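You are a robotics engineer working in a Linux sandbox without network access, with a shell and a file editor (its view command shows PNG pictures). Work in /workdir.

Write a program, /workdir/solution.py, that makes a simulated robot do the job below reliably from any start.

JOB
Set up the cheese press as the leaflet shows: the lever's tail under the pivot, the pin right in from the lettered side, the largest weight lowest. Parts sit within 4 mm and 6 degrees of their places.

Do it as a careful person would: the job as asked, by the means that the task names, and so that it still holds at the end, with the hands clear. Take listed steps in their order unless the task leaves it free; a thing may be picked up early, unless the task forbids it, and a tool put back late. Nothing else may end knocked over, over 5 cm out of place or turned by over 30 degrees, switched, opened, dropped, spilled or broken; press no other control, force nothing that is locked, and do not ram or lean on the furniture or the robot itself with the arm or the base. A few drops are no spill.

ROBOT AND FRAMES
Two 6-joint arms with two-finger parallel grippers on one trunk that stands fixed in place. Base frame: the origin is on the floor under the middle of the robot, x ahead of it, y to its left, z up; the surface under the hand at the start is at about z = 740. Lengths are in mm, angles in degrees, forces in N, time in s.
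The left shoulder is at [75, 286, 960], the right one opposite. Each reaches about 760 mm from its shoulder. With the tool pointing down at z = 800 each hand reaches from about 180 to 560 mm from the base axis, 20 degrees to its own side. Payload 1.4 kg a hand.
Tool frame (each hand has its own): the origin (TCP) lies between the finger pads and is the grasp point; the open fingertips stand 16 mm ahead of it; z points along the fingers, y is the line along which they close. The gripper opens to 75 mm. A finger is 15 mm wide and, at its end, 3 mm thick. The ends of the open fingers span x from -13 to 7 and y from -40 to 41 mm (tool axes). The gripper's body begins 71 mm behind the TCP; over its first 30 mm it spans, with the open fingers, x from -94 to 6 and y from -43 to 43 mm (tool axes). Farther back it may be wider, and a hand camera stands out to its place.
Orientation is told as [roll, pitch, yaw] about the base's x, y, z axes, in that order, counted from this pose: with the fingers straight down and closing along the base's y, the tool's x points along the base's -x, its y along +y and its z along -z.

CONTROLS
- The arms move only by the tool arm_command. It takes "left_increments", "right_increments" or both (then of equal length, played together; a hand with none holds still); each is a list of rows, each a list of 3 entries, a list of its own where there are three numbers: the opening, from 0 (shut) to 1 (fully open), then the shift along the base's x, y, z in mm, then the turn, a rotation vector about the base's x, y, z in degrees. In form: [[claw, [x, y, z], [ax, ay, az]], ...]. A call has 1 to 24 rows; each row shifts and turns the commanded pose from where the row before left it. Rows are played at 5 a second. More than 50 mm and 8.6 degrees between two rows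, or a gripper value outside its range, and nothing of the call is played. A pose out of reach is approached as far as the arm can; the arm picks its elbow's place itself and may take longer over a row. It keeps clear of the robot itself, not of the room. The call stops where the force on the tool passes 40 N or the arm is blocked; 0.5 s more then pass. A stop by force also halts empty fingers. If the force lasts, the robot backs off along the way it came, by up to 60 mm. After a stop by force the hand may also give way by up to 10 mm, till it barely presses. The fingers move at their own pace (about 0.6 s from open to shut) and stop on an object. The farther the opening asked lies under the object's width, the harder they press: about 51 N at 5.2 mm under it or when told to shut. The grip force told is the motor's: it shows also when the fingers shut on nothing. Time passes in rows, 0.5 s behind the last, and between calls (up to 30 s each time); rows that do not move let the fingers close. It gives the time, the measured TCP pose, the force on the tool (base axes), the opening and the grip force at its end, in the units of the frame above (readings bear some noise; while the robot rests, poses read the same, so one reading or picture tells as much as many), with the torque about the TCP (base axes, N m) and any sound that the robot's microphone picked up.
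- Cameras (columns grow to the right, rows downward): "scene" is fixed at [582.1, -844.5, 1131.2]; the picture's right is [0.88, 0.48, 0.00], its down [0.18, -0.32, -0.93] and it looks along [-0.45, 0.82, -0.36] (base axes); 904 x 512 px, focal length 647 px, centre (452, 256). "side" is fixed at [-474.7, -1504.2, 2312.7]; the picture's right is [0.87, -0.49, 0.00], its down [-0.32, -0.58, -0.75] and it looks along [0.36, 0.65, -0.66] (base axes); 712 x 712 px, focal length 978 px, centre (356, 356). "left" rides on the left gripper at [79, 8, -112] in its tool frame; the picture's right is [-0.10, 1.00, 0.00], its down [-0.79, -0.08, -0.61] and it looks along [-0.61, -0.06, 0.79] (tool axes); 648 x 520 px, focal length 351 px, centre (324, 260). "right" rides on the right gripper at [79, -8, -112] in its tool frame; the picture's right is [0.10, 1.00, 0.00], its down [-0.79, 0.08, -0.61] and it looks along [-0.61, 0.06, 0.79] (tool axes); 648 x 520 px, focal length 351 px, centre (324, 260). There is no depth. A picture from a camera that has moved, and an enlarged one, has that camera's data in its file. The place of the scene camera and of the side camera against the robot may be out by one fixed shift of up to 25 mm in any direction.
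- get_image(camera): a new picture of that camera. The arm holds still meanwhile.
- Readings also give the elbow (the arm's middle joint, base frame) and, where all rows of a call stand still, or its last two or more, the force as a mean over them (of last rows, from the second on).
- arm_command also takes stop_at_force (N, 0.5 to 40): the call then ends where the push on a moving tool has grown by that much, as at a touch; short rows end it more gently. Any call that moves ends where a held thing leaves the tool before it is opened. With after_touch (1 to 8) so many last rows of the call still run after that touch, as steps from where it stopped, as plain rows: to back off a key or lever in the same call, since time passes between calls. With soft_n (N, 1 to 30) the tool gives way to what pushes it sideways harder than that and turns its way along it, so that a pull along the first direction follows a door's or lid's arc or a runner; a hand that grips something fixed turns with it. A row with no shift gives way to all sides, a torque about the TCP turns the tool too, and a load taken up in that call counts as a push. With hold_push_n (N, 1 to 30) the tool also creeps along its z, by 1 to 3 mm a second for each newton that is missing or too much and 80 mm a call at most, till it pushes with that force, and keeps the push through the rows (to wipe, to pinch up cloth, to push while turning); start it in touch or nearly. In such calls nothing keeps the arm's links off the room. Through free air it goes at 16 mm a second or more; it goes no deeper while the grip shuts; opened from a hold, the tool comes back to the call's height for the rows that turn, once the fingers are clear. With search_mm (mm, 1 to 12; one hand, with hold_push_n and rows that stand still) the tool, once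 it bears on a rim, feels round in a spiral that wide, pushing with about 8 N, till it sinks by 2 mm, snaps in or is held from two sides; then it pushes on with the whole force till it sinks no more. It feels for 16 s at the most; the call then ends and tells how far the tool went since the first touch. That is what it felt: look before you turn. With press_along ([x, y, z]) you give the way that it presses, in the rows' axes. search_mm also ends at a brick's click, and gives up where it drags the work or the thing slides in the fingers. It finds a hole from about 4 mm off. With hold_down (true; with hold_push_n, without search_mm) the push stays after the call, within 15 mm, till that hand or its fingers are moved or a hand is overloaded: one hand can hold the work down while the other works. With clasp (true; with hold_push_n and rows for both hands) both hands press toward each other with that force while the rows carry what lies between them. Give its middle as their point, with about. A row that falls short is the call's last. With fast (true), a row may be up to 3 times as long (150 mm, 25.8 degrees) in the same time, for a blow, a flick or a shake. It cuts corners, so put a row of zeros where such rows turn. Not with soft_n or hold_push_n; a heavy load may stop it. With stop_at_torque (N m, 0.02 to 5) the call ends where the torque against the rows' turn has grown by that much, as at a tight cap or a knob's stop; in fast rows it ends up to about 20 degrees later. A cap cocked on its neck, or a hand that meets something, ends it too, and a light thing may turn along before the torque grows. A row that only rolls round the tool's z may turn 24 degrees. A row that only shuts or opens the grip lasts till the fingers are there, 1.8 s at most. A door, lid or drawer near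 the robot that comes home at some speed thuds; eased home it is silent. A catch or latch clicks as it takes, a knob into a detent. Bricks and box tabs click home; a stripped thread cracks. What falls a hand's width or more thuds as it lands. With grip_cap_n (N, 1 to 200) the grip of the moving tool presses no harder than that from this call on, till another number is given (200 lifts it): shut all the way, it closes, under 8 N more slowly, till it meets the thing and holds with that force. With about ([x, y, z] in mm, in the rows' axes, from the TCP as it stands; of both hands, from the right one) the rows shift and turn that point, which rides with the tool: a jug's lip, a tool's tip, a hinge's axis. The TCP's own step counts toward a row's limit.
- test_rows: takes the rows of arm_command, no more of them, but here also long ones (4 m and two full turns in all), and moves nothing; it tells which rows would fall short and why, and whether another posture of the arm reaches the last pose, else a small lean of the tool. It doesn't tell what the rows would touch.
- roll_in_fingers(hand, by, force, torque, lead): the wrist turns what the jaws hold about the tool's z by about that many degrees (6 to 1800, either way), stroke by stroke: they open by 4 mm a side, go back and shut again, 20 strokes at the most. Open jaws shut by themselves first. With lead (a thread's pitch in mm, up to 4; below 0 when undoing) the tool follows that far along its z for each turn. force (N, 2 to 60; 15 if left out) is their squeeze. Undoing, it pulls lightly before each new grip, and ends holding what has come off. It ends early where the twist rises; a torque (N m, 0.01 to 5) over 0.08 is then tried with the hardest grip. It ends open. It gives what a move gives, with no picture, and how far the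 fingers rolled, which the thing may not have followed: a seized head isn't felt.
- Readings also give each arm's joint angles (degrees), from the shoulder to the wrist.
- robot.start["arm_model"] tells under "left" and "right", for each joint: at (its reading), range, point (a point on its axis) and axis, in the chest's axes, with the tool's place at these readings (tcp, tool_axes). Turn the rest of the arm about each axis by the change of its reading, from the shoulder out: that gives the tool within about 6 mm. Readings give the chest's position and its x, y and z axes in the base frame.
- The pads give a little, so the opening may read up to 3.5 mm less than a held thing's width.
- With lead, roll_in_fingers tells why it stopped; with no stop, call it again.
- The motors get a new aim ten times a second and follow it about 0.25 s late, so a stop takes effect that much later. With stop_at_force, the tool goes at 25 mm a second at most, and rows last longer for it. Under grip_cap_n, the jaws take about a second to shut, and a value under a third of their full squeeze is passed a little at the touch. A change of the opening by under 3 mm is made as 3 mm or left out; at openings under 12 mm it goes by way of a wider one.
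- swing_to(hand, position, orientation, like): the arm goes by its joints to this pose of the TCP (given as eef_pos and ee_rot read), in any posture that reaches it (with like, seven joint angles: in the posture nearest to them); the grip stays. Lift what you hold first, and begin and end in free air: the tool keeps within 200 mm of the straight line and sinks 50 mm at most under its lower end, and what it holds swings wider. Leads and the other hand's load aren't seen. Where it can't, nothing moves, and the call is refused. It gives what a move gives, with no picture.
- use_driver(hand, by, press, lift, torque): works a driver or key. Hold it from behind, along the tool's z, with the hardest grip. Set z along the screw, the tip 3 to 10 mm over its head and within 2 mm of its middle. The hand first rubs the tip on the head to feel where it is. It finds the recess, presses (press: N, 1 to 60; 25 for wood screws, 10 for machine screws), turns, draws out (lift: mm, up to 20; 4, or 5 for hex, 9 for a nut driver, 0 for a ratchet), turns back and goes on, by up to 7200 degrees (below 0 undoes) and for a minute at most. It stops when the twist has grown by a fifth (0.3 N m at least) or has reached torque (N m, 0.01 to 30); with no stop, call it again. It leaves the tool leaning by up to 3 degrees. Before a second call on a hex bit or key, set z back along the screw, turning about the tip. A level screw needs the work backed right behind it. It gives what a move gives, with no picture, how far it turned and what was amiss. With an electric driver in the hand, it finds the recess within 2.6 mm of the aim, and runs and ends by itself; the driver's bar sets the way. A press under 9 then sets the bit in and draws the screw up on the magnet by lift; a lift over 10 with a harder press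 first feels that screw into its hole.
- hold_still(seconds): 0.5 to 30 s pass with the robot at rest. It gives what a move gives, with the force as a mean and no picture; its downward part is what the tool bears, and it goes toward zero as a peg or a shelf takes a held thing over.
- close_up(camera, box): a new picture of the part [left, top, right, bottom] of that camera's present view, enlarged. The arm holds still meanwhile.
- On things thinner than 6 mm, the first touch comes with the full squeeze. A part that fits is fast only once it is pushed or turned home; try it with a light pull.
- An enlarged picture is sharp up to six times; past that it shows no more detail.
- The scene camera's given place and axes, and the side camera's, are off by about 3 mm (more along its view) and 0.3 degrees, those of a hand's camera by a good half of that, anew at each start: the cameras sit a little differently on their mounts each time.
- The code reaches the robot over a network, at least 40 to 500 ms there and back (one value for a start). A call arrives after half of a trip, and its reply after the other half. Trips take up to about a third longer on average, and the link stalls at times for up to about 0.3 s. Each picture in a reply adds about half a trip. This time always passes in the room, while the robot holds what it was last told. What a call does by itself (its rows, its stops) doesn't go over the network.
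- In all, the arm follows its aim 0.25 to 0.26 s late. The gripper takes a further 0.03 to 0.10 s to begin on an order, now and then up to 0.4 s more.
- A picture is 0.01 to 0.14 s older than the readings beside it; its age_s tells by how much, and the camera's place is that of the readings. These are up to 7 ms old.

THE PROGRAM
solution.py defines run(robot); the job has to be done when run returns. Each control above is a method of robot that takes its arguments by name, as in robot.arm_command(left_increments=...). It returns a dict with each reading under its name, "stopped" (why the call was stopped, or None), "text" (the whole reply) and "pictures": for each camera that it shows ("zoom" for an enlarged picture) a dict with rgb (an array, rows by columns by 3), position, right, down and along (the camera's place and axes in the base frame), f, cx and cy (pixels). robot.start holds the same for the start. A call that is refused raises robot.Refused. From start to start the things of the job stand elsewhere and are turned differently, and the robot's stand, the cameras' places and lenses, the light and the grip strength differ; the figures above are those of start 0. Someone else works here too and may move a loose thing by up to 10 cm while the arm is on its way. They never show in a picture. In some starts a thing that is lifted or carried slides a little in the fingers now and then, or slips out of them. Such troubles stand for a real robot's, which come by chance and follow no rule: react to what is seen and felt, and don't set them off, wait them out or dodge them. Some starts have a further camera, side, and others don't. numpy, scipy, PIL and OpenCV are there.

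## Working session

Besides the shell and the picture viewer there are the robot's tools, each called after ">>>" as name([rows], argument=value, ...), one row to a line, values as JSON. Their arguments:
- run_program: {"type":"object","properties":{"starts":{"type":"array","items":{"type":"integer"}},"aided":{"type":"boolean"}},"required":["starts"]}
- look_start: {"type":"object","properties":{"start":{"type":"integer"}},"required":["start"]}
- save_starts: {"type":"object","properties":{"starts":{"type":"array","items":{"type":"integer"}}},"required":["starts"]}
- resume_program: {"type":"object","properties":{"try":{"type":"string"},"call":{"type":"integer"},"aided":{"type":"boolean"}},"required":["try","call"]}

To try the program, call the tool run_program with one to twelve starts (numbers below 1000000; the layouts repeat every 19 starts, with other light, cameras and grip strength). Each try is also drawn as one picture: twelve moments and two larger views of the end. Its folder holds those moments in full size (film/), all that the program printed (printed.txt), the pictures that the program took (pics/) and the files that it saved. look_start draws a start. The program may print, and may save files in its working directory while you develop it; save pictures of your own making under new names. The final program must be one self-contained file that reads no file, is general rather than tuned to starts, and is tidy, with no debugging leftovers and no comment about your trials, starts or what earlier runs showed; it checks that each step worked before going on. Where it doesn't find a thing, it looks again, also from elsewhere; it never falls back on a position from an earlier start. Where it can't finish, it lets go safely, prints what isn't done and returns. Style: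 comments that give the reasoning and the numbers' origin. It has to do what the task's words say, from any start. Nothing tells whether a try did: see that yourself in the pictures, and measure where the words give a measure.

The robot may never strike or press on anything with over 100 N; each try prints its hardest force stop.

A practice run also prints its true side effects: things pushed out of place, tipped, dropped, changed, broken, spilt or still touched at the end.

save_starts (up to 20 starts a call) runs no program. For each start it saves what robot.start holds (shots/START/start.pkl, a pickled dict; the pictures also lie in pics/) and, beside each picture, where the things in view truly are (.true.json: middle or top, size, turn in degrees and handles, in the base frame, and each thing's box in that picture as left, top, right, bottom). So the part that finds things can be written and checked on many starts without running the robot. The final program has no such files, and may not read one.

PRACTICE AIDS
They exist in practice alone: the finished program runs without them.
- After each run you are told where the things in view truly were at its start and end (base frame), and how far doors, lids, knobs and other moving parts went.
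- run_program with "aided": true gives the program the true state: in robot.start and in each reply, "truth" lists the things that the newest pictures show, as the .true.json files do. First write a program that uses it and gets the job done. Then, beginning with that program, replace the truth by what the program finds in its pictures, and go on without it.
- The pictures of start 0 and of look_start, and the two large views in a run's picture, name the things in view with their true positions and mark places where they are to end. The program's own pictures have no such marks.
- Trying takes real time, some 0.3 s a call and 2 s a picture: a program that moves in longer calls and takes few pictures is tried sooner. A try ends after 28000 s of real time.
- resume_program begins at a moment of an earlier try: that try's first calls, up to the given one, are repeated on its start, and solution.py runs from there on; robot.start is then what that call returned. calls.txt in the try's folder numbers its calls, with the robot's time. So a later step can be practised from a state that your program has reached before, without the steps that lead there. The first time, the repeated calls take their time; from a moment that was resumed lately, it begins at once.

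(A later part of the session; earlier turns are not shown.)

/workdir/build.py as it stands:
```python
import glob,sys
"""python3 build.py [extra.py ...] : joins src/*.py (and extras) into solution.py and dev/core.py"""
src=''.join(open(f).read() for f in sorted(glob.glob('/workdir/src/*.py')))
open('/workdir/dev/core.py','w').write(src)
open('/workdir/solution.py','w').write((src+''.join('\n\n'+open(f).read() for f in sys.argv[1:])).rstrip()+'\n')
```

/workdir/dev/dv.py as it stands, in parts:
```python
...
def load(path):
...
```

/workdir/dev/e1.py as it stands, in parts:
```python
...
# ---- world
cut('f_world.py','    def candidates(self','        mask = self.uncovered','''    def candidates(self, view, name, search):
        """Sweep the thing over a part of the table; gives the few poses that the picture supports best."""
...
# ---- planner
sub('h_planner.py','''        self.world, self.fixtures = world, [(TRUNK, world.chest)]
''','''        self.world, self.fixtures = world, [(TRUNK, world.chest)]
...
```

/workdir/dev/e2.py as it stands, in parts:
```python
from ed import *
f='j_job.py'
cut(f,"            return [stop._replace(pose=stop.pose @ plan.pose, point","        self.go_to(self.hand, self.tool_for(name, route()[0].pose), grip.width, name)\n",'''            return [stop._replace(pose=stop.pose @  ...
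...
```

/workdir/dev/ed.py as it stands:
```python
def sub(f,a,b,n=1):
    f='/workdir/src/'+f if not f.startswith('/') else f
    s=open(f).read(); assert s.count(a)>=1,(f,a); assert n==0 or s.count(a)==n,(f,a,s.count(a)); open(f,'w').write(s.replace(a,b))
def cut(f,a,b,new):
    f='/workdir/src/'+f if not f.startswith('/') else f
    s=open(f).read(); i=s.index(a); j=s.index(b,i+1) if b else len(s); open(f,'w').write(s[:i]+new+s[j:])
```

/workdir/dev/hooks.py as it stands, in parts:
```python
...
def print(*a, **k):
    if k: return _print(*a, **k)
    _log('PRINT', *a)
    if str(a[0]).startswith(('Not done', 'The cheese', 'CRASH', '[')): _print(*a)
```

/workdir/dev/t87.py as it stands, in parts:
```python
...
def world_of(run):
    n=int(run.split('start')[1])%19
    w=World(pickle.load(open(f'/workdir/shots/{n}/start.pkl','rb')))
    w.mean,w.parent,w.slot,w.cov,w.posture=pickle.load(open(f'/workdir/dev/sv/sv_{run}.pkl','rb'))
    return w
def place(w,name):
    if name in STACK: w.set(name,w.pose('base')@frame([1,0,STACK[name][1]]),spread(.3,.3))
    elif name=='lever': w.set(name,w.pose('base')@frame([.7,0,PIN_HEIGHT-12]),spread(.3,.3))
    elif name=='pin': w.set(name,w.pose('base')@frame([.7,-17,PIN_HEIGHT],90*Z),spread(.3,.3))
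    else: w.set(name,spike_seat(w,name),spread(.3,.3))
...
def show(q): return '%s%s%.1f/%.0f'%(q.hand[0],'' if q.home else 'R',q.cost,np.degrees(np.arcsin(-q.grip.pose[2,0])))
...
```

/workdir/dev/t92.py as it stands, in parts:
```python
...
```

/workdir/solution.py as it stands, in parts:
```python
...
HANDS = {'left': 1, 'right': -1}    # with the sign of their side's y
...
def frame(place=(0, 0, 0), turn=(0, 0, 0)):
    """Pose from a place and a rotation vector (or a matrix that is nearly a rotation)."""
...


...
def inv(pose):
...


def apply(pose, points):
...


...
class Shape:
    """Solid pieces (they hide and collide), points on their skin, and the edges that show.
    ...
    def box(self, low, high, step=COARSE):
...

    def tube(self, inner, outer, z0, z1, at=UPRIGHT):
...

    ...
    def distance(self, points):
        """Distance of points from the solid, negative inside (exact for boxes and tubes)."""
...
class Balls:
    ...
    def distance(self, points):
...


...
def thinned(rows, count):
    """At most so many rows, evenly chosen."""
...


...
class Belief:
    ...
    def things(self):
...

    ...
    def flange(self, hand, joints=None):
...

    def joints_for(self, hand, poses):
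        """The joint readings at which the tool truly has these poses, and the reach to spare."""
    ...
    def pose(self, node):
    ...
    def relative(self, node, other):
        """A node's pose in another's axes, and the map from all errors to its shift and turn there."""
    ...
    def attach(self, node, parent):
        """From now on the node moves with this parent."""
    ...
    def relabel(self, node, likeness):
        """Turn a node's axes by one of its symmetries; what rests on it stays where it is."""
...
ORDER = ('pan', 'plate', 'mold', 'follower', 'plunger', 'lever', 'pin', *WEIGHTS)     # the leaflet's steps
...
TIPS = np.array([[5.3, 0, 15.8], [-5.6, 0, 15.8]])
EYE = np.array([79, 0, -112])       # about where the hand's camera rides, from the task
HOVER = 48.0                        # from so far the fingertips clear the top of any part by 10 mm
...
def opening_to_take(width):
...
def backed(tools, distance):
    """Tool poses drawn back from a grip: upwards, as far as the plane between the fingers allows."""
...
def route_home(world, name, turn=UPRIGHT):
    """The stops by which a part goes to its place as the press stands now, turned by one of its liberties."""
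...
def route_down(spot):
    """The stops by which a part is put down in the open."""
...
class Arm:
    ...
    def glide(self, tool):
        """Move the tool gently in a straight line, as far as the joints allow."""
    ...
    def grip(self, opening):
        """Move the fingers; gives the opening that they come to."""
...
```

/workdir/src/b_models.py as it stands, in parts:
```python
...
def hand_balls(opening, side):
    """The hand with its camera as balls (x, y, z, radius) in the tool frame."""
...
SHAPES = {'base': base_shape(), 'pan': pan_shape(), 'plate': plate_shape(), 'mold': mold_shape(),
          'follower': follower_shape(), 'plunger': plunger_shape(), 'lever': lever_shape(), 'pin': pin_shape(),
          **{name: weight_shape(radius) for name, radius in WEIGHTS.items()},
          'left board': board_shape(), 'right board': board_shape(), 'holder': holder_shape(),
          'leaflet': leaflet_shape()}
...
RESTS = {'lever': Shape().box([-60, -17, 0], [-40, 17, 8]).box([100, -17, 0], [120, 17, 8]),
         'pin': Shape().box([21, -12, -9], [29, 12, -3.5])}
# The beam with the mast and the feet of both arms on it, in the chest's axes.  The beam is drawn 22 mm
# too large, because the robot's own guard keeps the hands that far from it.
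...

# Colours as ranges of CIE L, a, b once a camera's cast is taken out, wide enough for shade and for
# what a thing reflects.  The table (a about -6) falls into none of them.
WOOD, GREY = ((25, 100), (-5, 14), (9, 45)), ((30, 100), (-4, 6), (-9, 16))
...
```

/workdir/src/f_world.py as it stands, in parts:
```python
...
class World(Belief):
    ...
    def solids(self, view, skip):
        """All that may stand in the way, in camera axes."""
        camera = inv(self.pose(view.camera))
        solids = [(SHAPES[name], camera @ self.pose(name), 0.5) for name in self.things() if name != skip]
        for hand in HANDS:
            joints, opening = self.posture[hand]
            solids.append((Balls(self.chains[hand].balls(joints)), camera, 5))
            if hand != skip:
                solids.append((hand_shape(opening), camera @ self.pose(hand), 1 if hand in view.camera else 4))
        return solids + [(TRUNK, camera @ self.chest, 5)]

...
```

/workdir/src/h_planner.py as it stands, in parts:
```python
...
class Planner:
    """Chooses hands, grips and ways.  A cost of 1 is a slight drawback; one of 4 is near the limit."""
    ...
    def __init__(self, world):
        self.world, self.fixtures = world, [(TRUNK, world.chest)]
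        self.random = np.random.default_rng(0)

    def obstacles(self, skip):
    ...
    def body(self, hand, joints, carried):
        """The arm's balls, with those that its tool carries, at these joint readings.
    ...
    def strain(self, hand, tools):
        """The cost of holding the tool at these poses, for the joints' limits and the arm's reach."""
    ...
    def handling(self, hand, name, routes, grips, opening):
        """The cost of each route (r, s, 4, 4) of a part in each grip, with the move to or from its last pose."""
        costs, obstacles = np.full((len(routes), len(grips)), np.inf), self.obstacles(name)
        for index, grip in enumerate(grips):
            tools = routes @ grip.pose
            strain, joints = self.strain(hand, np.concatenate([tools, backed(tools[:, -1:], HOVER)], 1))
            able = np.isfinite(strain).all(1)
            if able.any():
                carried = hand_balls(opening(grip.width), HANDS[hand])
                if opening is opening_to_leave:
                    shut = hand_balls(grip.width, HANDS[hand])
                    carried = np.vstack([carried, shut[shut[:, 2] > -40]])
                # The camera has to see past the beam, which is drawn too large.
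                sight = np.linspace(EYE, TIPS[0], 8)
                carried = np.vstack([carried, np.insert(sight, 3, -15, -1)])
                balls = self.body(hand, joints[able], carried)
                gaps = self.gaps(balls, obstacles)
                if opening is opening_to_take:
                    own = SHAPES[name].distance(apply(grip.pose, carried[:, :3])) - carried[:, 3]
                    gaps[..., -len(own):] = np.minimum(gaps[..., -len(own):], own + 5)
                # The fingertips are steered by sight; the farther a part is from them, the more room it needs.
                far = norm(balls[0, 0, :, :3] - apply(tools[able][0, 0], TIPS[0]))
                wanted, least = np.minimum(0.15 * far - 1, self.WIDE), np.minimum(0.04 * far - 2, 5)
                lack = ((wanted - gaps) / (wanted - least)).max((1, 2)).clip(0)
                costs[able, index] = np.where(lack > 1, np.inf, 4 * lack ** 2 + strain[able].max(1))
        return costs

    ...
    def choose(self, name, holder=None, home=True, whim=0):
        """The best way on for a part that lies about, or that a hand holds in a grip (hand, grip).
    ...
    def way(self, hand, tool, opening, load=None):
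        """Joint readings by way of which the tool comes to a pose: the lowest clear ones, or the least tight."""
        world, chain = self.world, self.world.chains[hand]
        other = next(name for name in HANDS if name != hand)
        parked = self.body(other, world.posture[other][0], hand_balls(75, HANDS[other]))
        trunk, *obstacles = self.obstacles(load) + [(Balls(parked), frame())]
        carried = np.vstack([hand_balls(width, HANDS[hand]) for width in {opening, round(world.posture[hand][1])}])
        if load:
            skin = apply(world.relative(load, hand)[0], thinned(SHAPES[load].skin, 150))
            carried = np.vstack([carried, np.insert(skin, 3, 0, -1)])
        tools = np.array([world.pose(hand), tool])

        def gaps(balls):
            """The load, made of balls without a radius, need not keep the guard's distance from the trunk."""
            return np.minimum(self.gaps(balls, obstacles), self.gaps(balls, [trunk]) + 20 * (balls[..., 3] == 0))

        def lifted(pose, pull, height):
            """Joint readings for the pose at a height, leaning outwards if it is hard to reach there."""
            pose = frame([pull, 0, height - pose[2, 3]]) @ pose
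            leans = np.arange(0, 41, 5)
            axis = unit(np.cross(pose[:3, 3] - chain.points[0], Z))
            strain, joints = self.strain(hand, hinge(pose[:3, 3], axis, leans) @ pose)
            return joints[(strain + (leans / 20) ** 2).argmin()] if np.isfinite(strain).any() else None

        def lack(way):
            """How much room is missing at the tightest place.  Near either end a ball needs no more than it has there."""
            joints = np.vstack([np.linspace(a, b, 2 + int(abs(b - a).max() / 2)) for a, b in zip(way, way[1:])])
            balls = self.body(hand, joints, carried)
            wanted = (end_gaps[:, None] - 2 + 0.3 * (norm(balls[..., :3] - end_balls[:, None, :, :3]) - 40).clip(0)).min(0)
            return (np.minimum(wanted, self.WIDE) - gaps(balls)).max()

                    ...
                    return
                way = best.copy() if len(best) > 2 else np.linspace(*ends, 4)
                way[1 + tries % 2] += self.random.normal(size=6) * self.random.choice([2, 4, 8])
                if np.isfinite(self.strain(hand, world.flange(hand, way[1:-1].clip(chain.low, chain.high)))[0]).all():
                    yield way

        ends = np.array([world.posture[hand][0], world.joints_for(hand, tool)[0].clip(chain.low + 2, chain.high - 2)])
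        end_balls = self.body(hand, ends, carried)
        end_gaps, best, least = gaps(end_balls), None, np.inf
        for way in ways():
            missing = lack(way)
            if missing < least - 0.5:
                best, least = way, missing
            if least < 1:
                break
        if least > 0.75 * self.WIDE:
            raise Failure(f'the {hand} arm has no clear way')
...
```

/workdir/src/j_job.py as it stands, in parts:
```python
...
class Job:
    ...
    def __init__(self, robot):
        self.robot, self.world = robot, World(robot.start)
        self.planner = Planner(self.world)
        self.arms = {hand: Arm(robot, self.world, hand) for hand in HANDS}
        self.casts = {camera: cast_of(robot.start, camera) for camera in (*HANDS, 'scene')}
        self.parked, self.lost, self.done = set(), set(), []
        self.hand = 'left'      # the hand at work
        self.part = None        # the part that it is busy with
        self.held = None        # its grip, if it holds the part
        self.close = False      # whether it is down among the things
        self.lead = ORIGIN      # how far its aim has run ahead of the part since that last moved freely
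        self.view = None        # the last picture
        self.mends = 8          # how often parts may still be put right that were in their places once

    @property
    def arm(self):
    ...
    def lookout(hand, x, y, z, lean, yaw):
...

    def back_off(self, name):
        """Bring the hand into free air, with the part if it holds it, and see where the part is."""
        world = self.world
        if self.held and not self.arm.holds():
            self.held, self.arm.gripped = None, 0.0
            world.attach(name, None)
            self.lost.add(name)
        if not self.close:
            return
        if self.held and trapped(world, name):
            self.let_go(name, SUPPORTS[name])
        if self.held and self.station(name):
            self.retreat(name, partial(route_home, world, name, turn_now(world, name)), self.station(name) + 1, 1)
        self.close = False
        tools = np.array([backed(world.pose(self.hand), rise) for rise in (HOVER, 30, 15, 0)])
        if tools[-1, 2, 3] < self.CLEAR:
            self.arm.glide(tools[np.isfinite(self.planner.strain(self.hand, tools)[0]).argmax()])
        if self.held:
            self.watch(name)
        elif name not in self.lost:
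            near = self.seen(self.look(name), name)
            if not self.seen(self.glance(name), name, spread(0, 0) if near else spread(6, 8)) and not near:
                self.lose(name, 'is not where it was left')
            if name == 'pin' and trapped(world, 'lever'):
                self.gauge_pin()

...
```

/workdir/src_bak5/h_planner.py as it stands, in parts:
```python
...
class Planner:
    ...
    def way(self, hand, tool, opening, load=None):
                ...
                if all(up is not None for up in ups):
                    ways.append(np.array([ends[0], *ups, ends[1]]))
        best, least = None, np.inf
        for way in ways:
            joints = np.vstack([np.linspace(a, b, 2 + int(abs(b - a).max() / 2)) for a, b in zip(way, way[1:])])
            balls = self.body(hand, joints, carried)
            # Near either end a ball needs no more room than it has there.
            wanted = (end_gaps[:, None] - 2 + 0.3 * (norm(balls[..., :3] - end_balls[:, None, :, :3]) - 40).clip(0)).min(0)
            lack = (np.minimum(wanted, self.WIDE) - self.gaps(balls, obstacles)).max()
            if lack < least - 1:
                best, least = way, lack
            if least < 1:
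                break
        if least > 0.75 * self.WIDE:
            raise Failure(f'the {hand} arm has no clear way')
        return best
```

View /workdir/m.png

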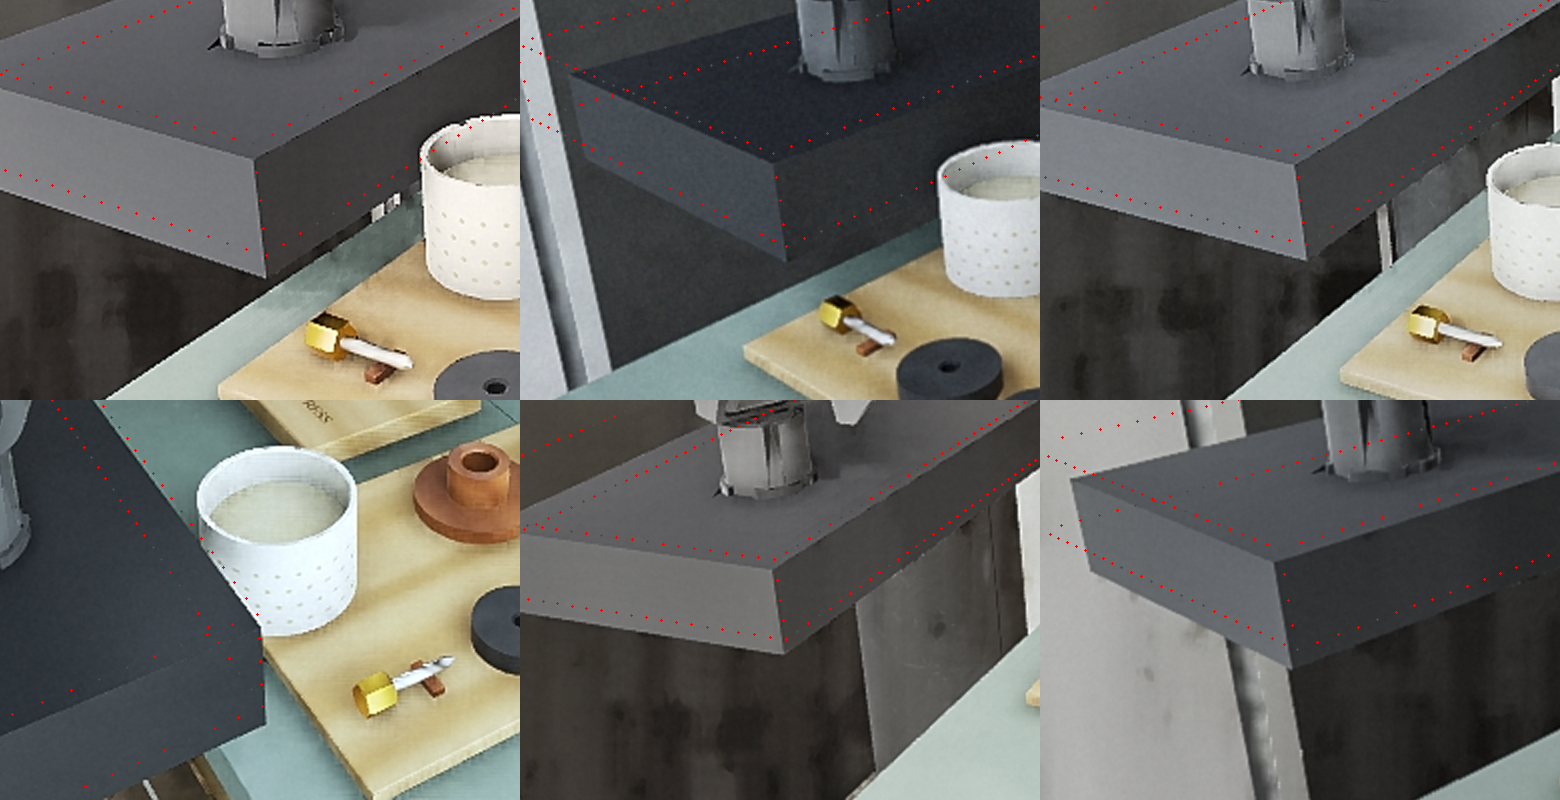

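```bash
cd /workdir; cat runs/034_start1007/printed.txt | cut -c1-120; sed -n '26,62p' runs/034_start1007/calls.txt | tr '\n' ';'; echo; ls runs/034_start1007/pics/*.png | sed 's/.*\///' | sed -n '13,40p' | tr '\n' ' '; python3 - <<'EOF'
import cv2,glob,json,numpy as np
F=sorted(glob.glob('/workdir/runs/034_start1007/pics/*.png'))[13:33]
ims=[]
for f in F:
    im=cv2.resize(cv2.imread(f),(324,260)); j=json.load(open(f[:-4]+'.json')); 
    p=[v for k,v in j.items() if 'pos' in k]
    cv2.putText(im,f.split('/')[-1][:-4]+' '+str(np.round(p[0]).astype(int) if p else ''),(4,16),0,.5,(0,0,255),1); ims.append(im)
cv2.imwrite('/workdir/m.png',np.vstack([np.hstack(ims[i:i+5]) for i in range(0,20,5)]))
EOF
```

```text
pan: the right arm stopped short (stopped in row 11 (right hand): the held thing left the tool; the commanded pose is no
pan: the right arm stopped short (stopped in row 7 (right hand): the held thing left the tool; the commanded pose is now
medium weight: the medium weight is not where it was
The cheese press is set up.
26 90.3 s arm_command;27 94.0 s arm_command;28 97.8 s arm_command;29 100.9 s arm_command;30 101.2 s get_image;31 104.7 s arm_command;32 105.0 s get_image;33 108.3 s arm_command;34 108.6 s get_image;35 111.1 s arm_command;36 114.0 s arm_command;37 118.0 s arm_command;38 118.2 s get_image;39 123.7 s arm_command;40 124.0 s get_image;41 128.0 s arm_command;42 128.2 s get_image;43 132.0 s arm_command;44 132.2 s get_image;45 134.9 s arm_command;46 138.8 s arm_command;47 139.1 s get_image;48 146.2 s arm_command;49 150.2 s arm_command;50 150.4 s get_image;51 151.3 s close_up;52 155.4 s arm_command;53 158.8 s arm_command;54 159.1 s get_image;55 163.2 s arm_command;56 163.4 s get_image;57 167.3 s arm_command;58 167.6 s get_image;59 171.5 s arm_command;60 174.9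 s arm_command;61 178.0 s arm_command;62 181.7 s arm_command;
033_scene.png 040_right.png 043_right.png 045_right.png 051_right.png 053_right.png 056_right.png 058_right.png 062_right.png 066_right.png 067_zoom.png 071_right.png 073_right.png 076_right.png 082_left.png 084_left.png 088_left.png 092_left.png 097_right.png 102_right.png 104_right.png 107_right.png 110_right.png 115_right.png 117_right.png 120_right.png 122_right.png 123_zoom.png 
```

View /workdir/m.png

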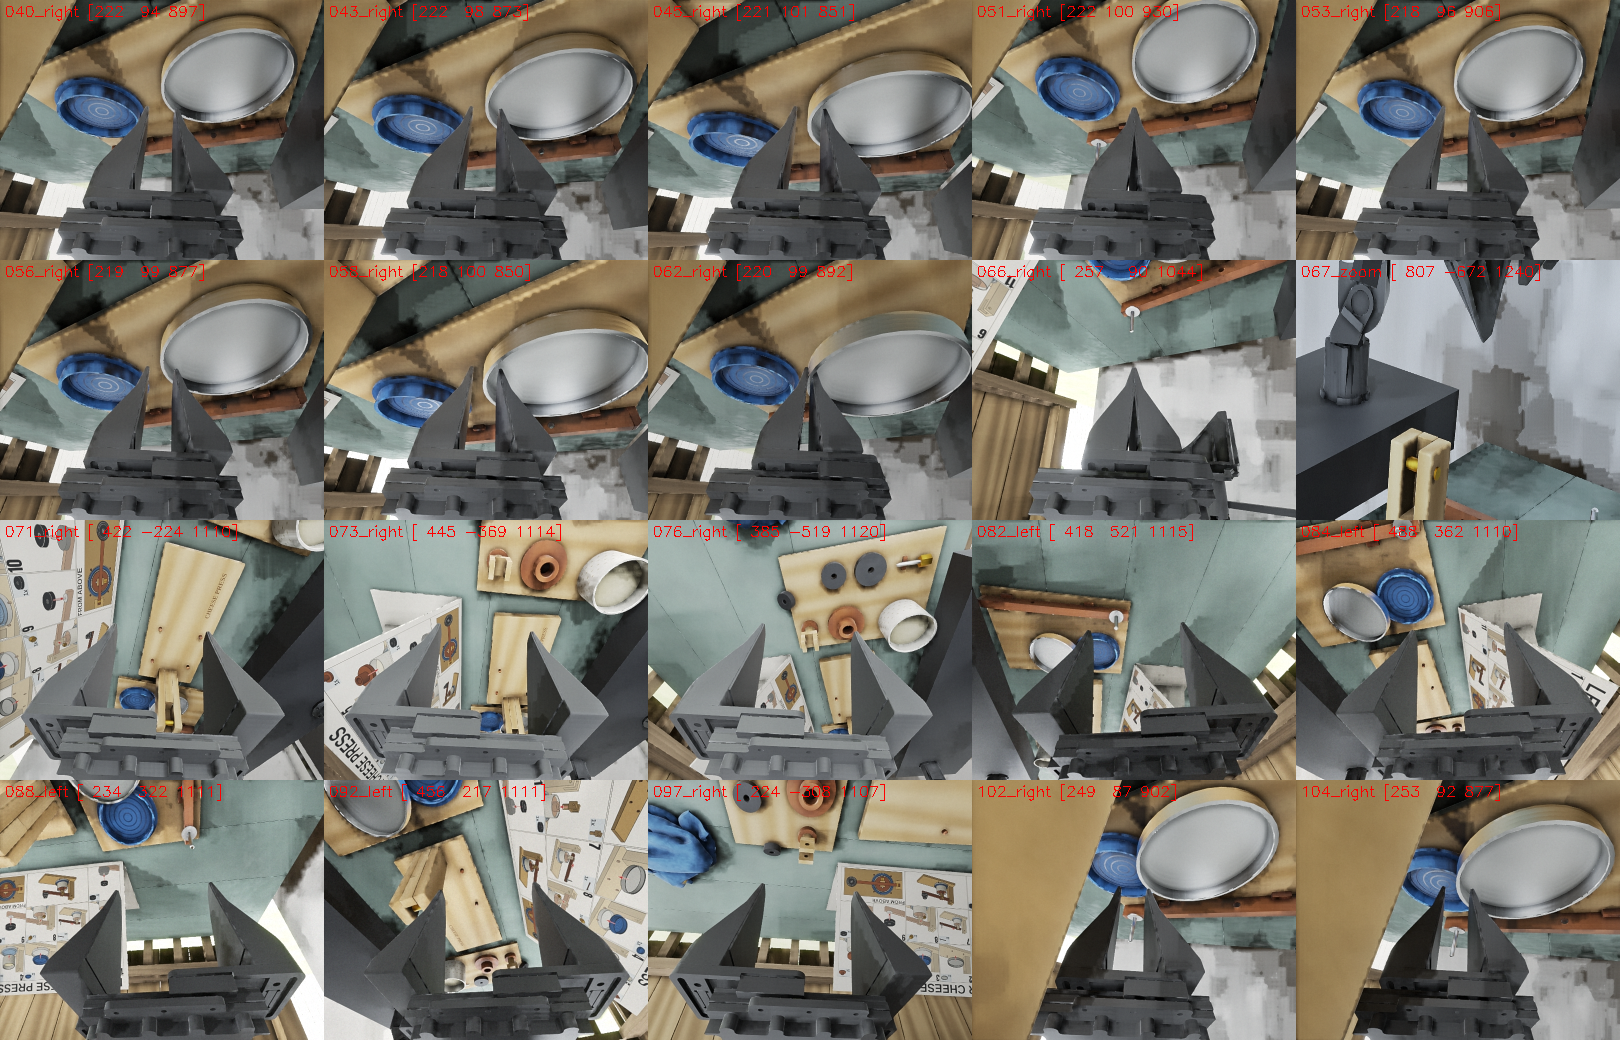

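```bash
cd /workdir/dev
cat > /tmp/e3.py <<'EOF'
from ed import *
cut('b_models.py','# The beam with the mast and the feet','\n# Colours as ranges','''
BEAM = 160.0    # the front of the robot's beam, which overhangs the table by 52 mm in height


def trunk_shape(margin):
    """The beam, made so much higher and longer, with the mast and the feet of both arms on it, in the chest's axes."""
    s = Shape().box([-110, -430 - 2 * margin, -168], [BEAM, 430 + 2 * margin, -95 + margin], 200).tube(0, 35, -95, 520)
    return s.tube(0, 55, -95, 40, frame([60, 300, 0])).tube(0, 55, -95, 40, frame([60, -300, 0]))


# The robot's own guard goes by the joint readings, which may put a hand some 20 mm nearer than it is.
TRUNK, GUARDED = trunk_shape(0), trunk_shape(22)
''')
sub('b_models.py',"which overhangs the table by 52 mm in height","which overhangs the table's edge at a height of 52 mm")
sub('f_world.py',"(TRUNK, camera @ self.chest, 5)]","(TRUNK, camera @ self.chest, 3)]")
sub('h_planner.py',"[(TRUNK, world.chest)]","[(GUARDED, world.chest)]")
cut('h_planner.py','''                carried = hand_balls(opening(grip.width), HANDS[hand])''','''                # The fingertips are steered''','''                # The camera has to see the fingertips, or nearly, past the beam.
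                sight = np.insert(np.linspace(EYE, TIPS[0], 8), 3, -15, -1)
                wide = np.vstack([hand_balls(opening(grip.width), HANDS[hand]), sight])
                shut = hand_balls(grip.width, HANDS[hand])
                balls = self.body(hand, joints[able], np.vstack([shut[shut[:, 2] > -40], wide]))
                gaps = self.gaps(balls, obstacles)
                if opening is opening_to_take:
                    own = SHAPES[name].distance(apply(grip.pose, wide[:, :3])) - wide[:, 3]
                    gaps[..., -len(own):] = np.minimum(gaps[..., -len(own):], own + 5)
''')
sub('h_planner.py',"trunk, *obstacles = self.obstacles(load)","obstacles = self.obstacles(load)")
cut('h_planner.py','''        def gaps(balls):
            """The load''','''        def lifted''','')
sub('h_planner.py',"self.WIDE) - gaps(balls)).max()","self.WIDE) - self.gaps(balls, obstacles)).max()")
sub('h_planner.py',"= gaps(end_balls), None","= self.gaps(end_balls, obstacles), None")
sub('j_job.py','''        self.close = False
        tools = np.array([backed(world.pose(self.hand), rise) for rise in (HOVER, 30, 15, 0)])
        if tools[-1, 2, 3] < self.CLEAR:
            self.arm.glide(tools[np.isfinite(self.planner.strain(self.hand, tools)[0]).argmax()])
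        if self.held:
''','''        self.close = False
        if world.pose(self.hand)[2, 3] < self.CLEAR:
            self.rise(name)
        if self.held:
''')
sub('j_job.py','''    def back_off(self, name):''','''    def rise(self, name):
        """Raise the hand as far as it reaches.  A held part that stands by the beam, or under it, is drawn out first."""
        world = self.world
        out = BEAM + self.planner.WIDE - apply(inv(world.chest) @ world.pose(name), SHAPES[name].skin)[:, 0].min() if self.held else 0
        if out > 5:
            self.arm.glide(frame([out, 0, 6]) @ world.pose(self.hand))      # the lever has 10 mm of room over it
        tools = np.array([backed(world.pose(self.hand), height) for height in (HOVER, 30, 15, 0)])
        self.arm.glide(tools[np.isfinite(self.planner.strain(self.hand, tools)[0]).argmax()])

    def back_off(self, name):''')
EOF
PYTHONPATH=. python3 /tmp/e3.py; cd ..; python3 build.py; cp final_v14.py solution.py; cd dev; cat > t96.py <<'EOF'
"""t96.py RUN...: plan every part, with the ways there and on; load gaps to the true beam"""
from t87 import *
for run in sys.argv[1:]:
    w=world_of(run); p=Planner(w); out=[]; t0=time.process_time()
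    p.fixtures+=[(shape,w.pose(name)) for name,shape in RESTS.items() if name in w.mean]
    def put(hand,tool,opening): w.posture=dict(w.posture,**{hand:(w.joints_for(hand,tool)[0],opening)})
    for name in ORDER:
        try:
            for stage in range(3):
                for h in HANDS: put(h,Job.lookout(h,*Job.PARKING),75)
                q=p.choose(name); w.relabel(name,q.likeness); tool=w.pose(name)@q.grip.pose
                p.way(q.hand,backed(tool,HOVER),opening_to_take(q.grip.width))
                put(q.hand,tool,q.grip.width); w.attach(name,q.hand)
                o=BEAM+20-apply(w.pose(name),SHAPES[name].skin)[:,0].min(); note=''
                if o>5:
                    tool=frame([o,0,6])@tool; put(q.hand,tool,q.grip.width)
                    others=[(SHAPES[n],w.pose(n)) for n in w.things() if n!=name and 'board' not in n]
                    note=' out%.0f gap%.0f strain%.1f'%(o,min(s.distance(apply(inv(P)@w.pose(name),SHAPES[name].skin)).min() for s,P in others),p.strain(q.hand,tool)[0])
                put(q.hand,backed(tool,HOVER),q.grip.width)
                route=route_home(w,name,q.pose) if q.home else route_down(q.pose)
                way=p.way(q.hand,route[0].pose@q.grip.pose,q.grip.width,name)
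                J=np.vstack([np.linspace(a,b,30) for a,b in zip(way,way[1:])]); sk=apply(w.relative(name,q.hand)[0],thinned(SHAPES[name].skin,300))
                g=min(TRUNK.distance(apply(inv(w.chest)@w.flange(q.hand,j),sk)).min() for j in J)
                if note or g<20 or not q.home: out.append('%s %s%s%s'%(name[:3],show(q),note,' beam%.0f'%g if g<20 else ''))
                w.attach(name,None)
                if q.home: break
                w.mean[name]=q.pose
        except Failure as e: out.append('%s FAIL %s'%(name,e)); w.attach(name,None)
        place(w,name)
    print(int(run.split('start')[1])%19,'%.0fs'%(time.process_time()-t0),'; '.join(out),flush=True)
EOF
export OMP_NUM_THREADS=1; (python3 t96.py $(cat LA) > /tmp/a.txt 2>&1 &  python3 t96.py $(cat LB) > /tmp/b.txt 2>&1; wait); cat /tmp/a.txt /tmp/b.txt; python3 t92.py 037_start2014 pin 10 11 12 17 18
```

```text
0 42s pan l0.0/-0 out24 gap13 strain0.0 beam20; mol r0.0/-0 out17 gap16 strain0.0; lev l2.8/30 out39 gap148 strain0.0 beam19; pin rR9.8/-22 out7 gap13 strain0.0
1 14s 
2 17s lev lR9.1/-0
3 14s lev lR9.2/12
4 48s lev lR8.1/-0; pin rR9.2/-0
5 12s 
6 43s lev lR7.4/-0; pin rR8.1/-0
7 32s pin rR8.3/-19
8 34s pin rR8.4/-19
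9 32s pin rR8.1/-15
10 14s 
11 56s pin rR7.6/-15
12 16s lev lR13.7/12
13 14s 
14 31s pin rR8.1/-15
15 15s lev lR10.1/-0
16 12s 
17 39s pan l0.1/12 beam18; pin rR8.3/-19
18 39s pan l0.0/-0 out6 gap34 strain0.0 beam20; pin rR8.1/-15
10 right camera quality 0.81 share 0.60
11 right camera quality 0.74 share 0.10
12 right camera quality 0.81 share 0.00
17 right camera quality 0.72 share 0.40
18 right camera quality 0.77 share 0.00
```

```bash
cd /workdir; cat > /tmp/e4.py <<'EOF'
from ed import *
cut('j_job.py','''    def rise(self, name):''','''        tools = np.array([backed(world.pose(self.hand), height)''','''    def rise(self, name):
        """Raise the hand as far as it reaches.  A held part that stands by the beam, or under it, is drawn out first."""
        world = self.world
        if self.held:
            out = BEAM + self.planner.WIDE - apply(inv(world.chest) @ world.pose(name), SHAPES[name].skin)[:, 0].min()
            if out > 5:     # under the beam, the lever has only 10 mm of room over it
                self.arm.glide(frame([out, 0, 6]) @ world.pose(self.hand))
''')
EOF
cd dev; PYTHONPATH=. python3 /tmp/e4.py; cd ..; python3 build.py; diff dev/core.py final_v14.py | grep '^<' | cut -c1-140; awk 'length>128' solution.py | wc -l; awk 'length>128' final_v14.py | wc -l; python3 -m pyflakes solution.py 2>&1 | head; cp -r src src_bak15; python3 build.py dev/hooks.py; python3 -c "
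for l in (0,0,0,4,7,8,11,17,18,12,10,16): print(3040+l)"  | tr '\n' ' '
```

```text
< 
< BEAM = 160.0    # the front of the robot's beam, which overhangs the table's edge at a height of 52 mm
< 
< 
< def trunk_shape(margin):
<     """The beam, made so much higher and longer, with the mast and the feet of both arms on it, in the chest's axes."""
<     s = Shape().box([-110, -430 - 2 * margin, -168], [BEAM, 430 + 2 * margin, -95 + margin], 200).tube(0, 35, -95, 520)
<     return s.tube(0, 55, -95, 40, frame([60, 300, 0])).tube(0, 55, -95, 40, frame([60, -300, 0]))
< 
< 
< # The robot's own guard goes by the joint readings, which may put a hand some 20 mm nearer than it is.
< TRUNK, GUARDED = trunk_shape(0), trunk_shape(22)
<         return solids + [(TRUNK, camera @ self.chest, 3)]
< # The hand leans outwards to reach far, and inwards to keep its camera off the robot's beam.  Leaning inwards,
< # the fingers' backs come low, so between the beam and a neighbour only a few degrees may be free.
< LEANS = (-25, -22, -19, -15, 0, 12, 22, 30, 37, 43, 48, 55)
< def pinches(place, closing, width, cost=0.0, leans=LEANS, firm=True):
< # A pin whose head is hemmed in is moved by its shank, with the fingers' backs turned away from the head.
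< GRIPS['pin'] += [grip for grip in pinches([18, 0, -6], Y, 6.8, 6, (-29, -22, -15, 0, 22, 37), False) if grip.pose[1, 1] > 0]
<         self.world, self.fixtures = world, [(GUARDED, world.chest)]
<         """The arm's balls, with those that its tool carries, at these joint readings.
< 
<         The ball next to the shoulder is left out: it can come near nothing but the arm's own foot.
<         """
<         balls = np.concatenate([chain.balls(true)[..., 1:, :], np.broadcast_to(carried, true.shape[:-1] + carried.shape)], -2)
<                 # The camera has to see the fingertips, or nearly, past the beam.
<                 sight = np.insert(np.linspace(EYE, TIPS[0], 8), 3, -15, -1)
<                 wide = np.vstack([hand_balls(opening(grip.width), HANDS[hand]), sight])
<                 shut = hand_balls(grip.width, HANDS[hand])
<                 balls = self.body(hand, joints[able], np.vstack([shut[shut[:, 2] > -40], wide]))
<                     own = SHAPES[name].distance(apply(grip.pose, wide[:, :3])) - wide[:, 3]
<         obstacles = self.obstacles(load) + [(Balls(parked), frame())]
<             return (np.minimum(wanted, self.WIDE) - self.gaps(balls, obstacles)).max()
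<         end_gaps, best, least = self.gaps(end_balls, obstacles), None, np.inf
<     def rise(self, name):
<         """Raise the hand as far as it reaches.  A held part that stands by the beam, or under it, is drawn out first."""
<         world = self.world
<         if self.held:
<             out = BEAM + self.planner.WIDE - apply(inv(world.chest) @ world.pose(name), SHAPES[name].skin)[:, 0].min()
<             if out > 5:     # under the beam, the lever has only 10 mm of room over it
<                 self.arm.glide(frame([out, 0, 6]) @ world.pose(self.hand))
<         tools = np.array([backed(world.pose(self.hand), height) for height in (HOVER, 30, 15, 0)])
<         self.arm.glide(tools[np.isfinite(self.planner.strain(self.hand, tools)[0]).argmax()])
< 
<         if world.pose(self.hand)[2, 3] < self.CLEAR:
<             self.rise(name)
3
3
python3.13: No module named pyflakes
3040 3040 3040 3044 3047 3048 3051 3057 3058 3052 3050 3056 
```

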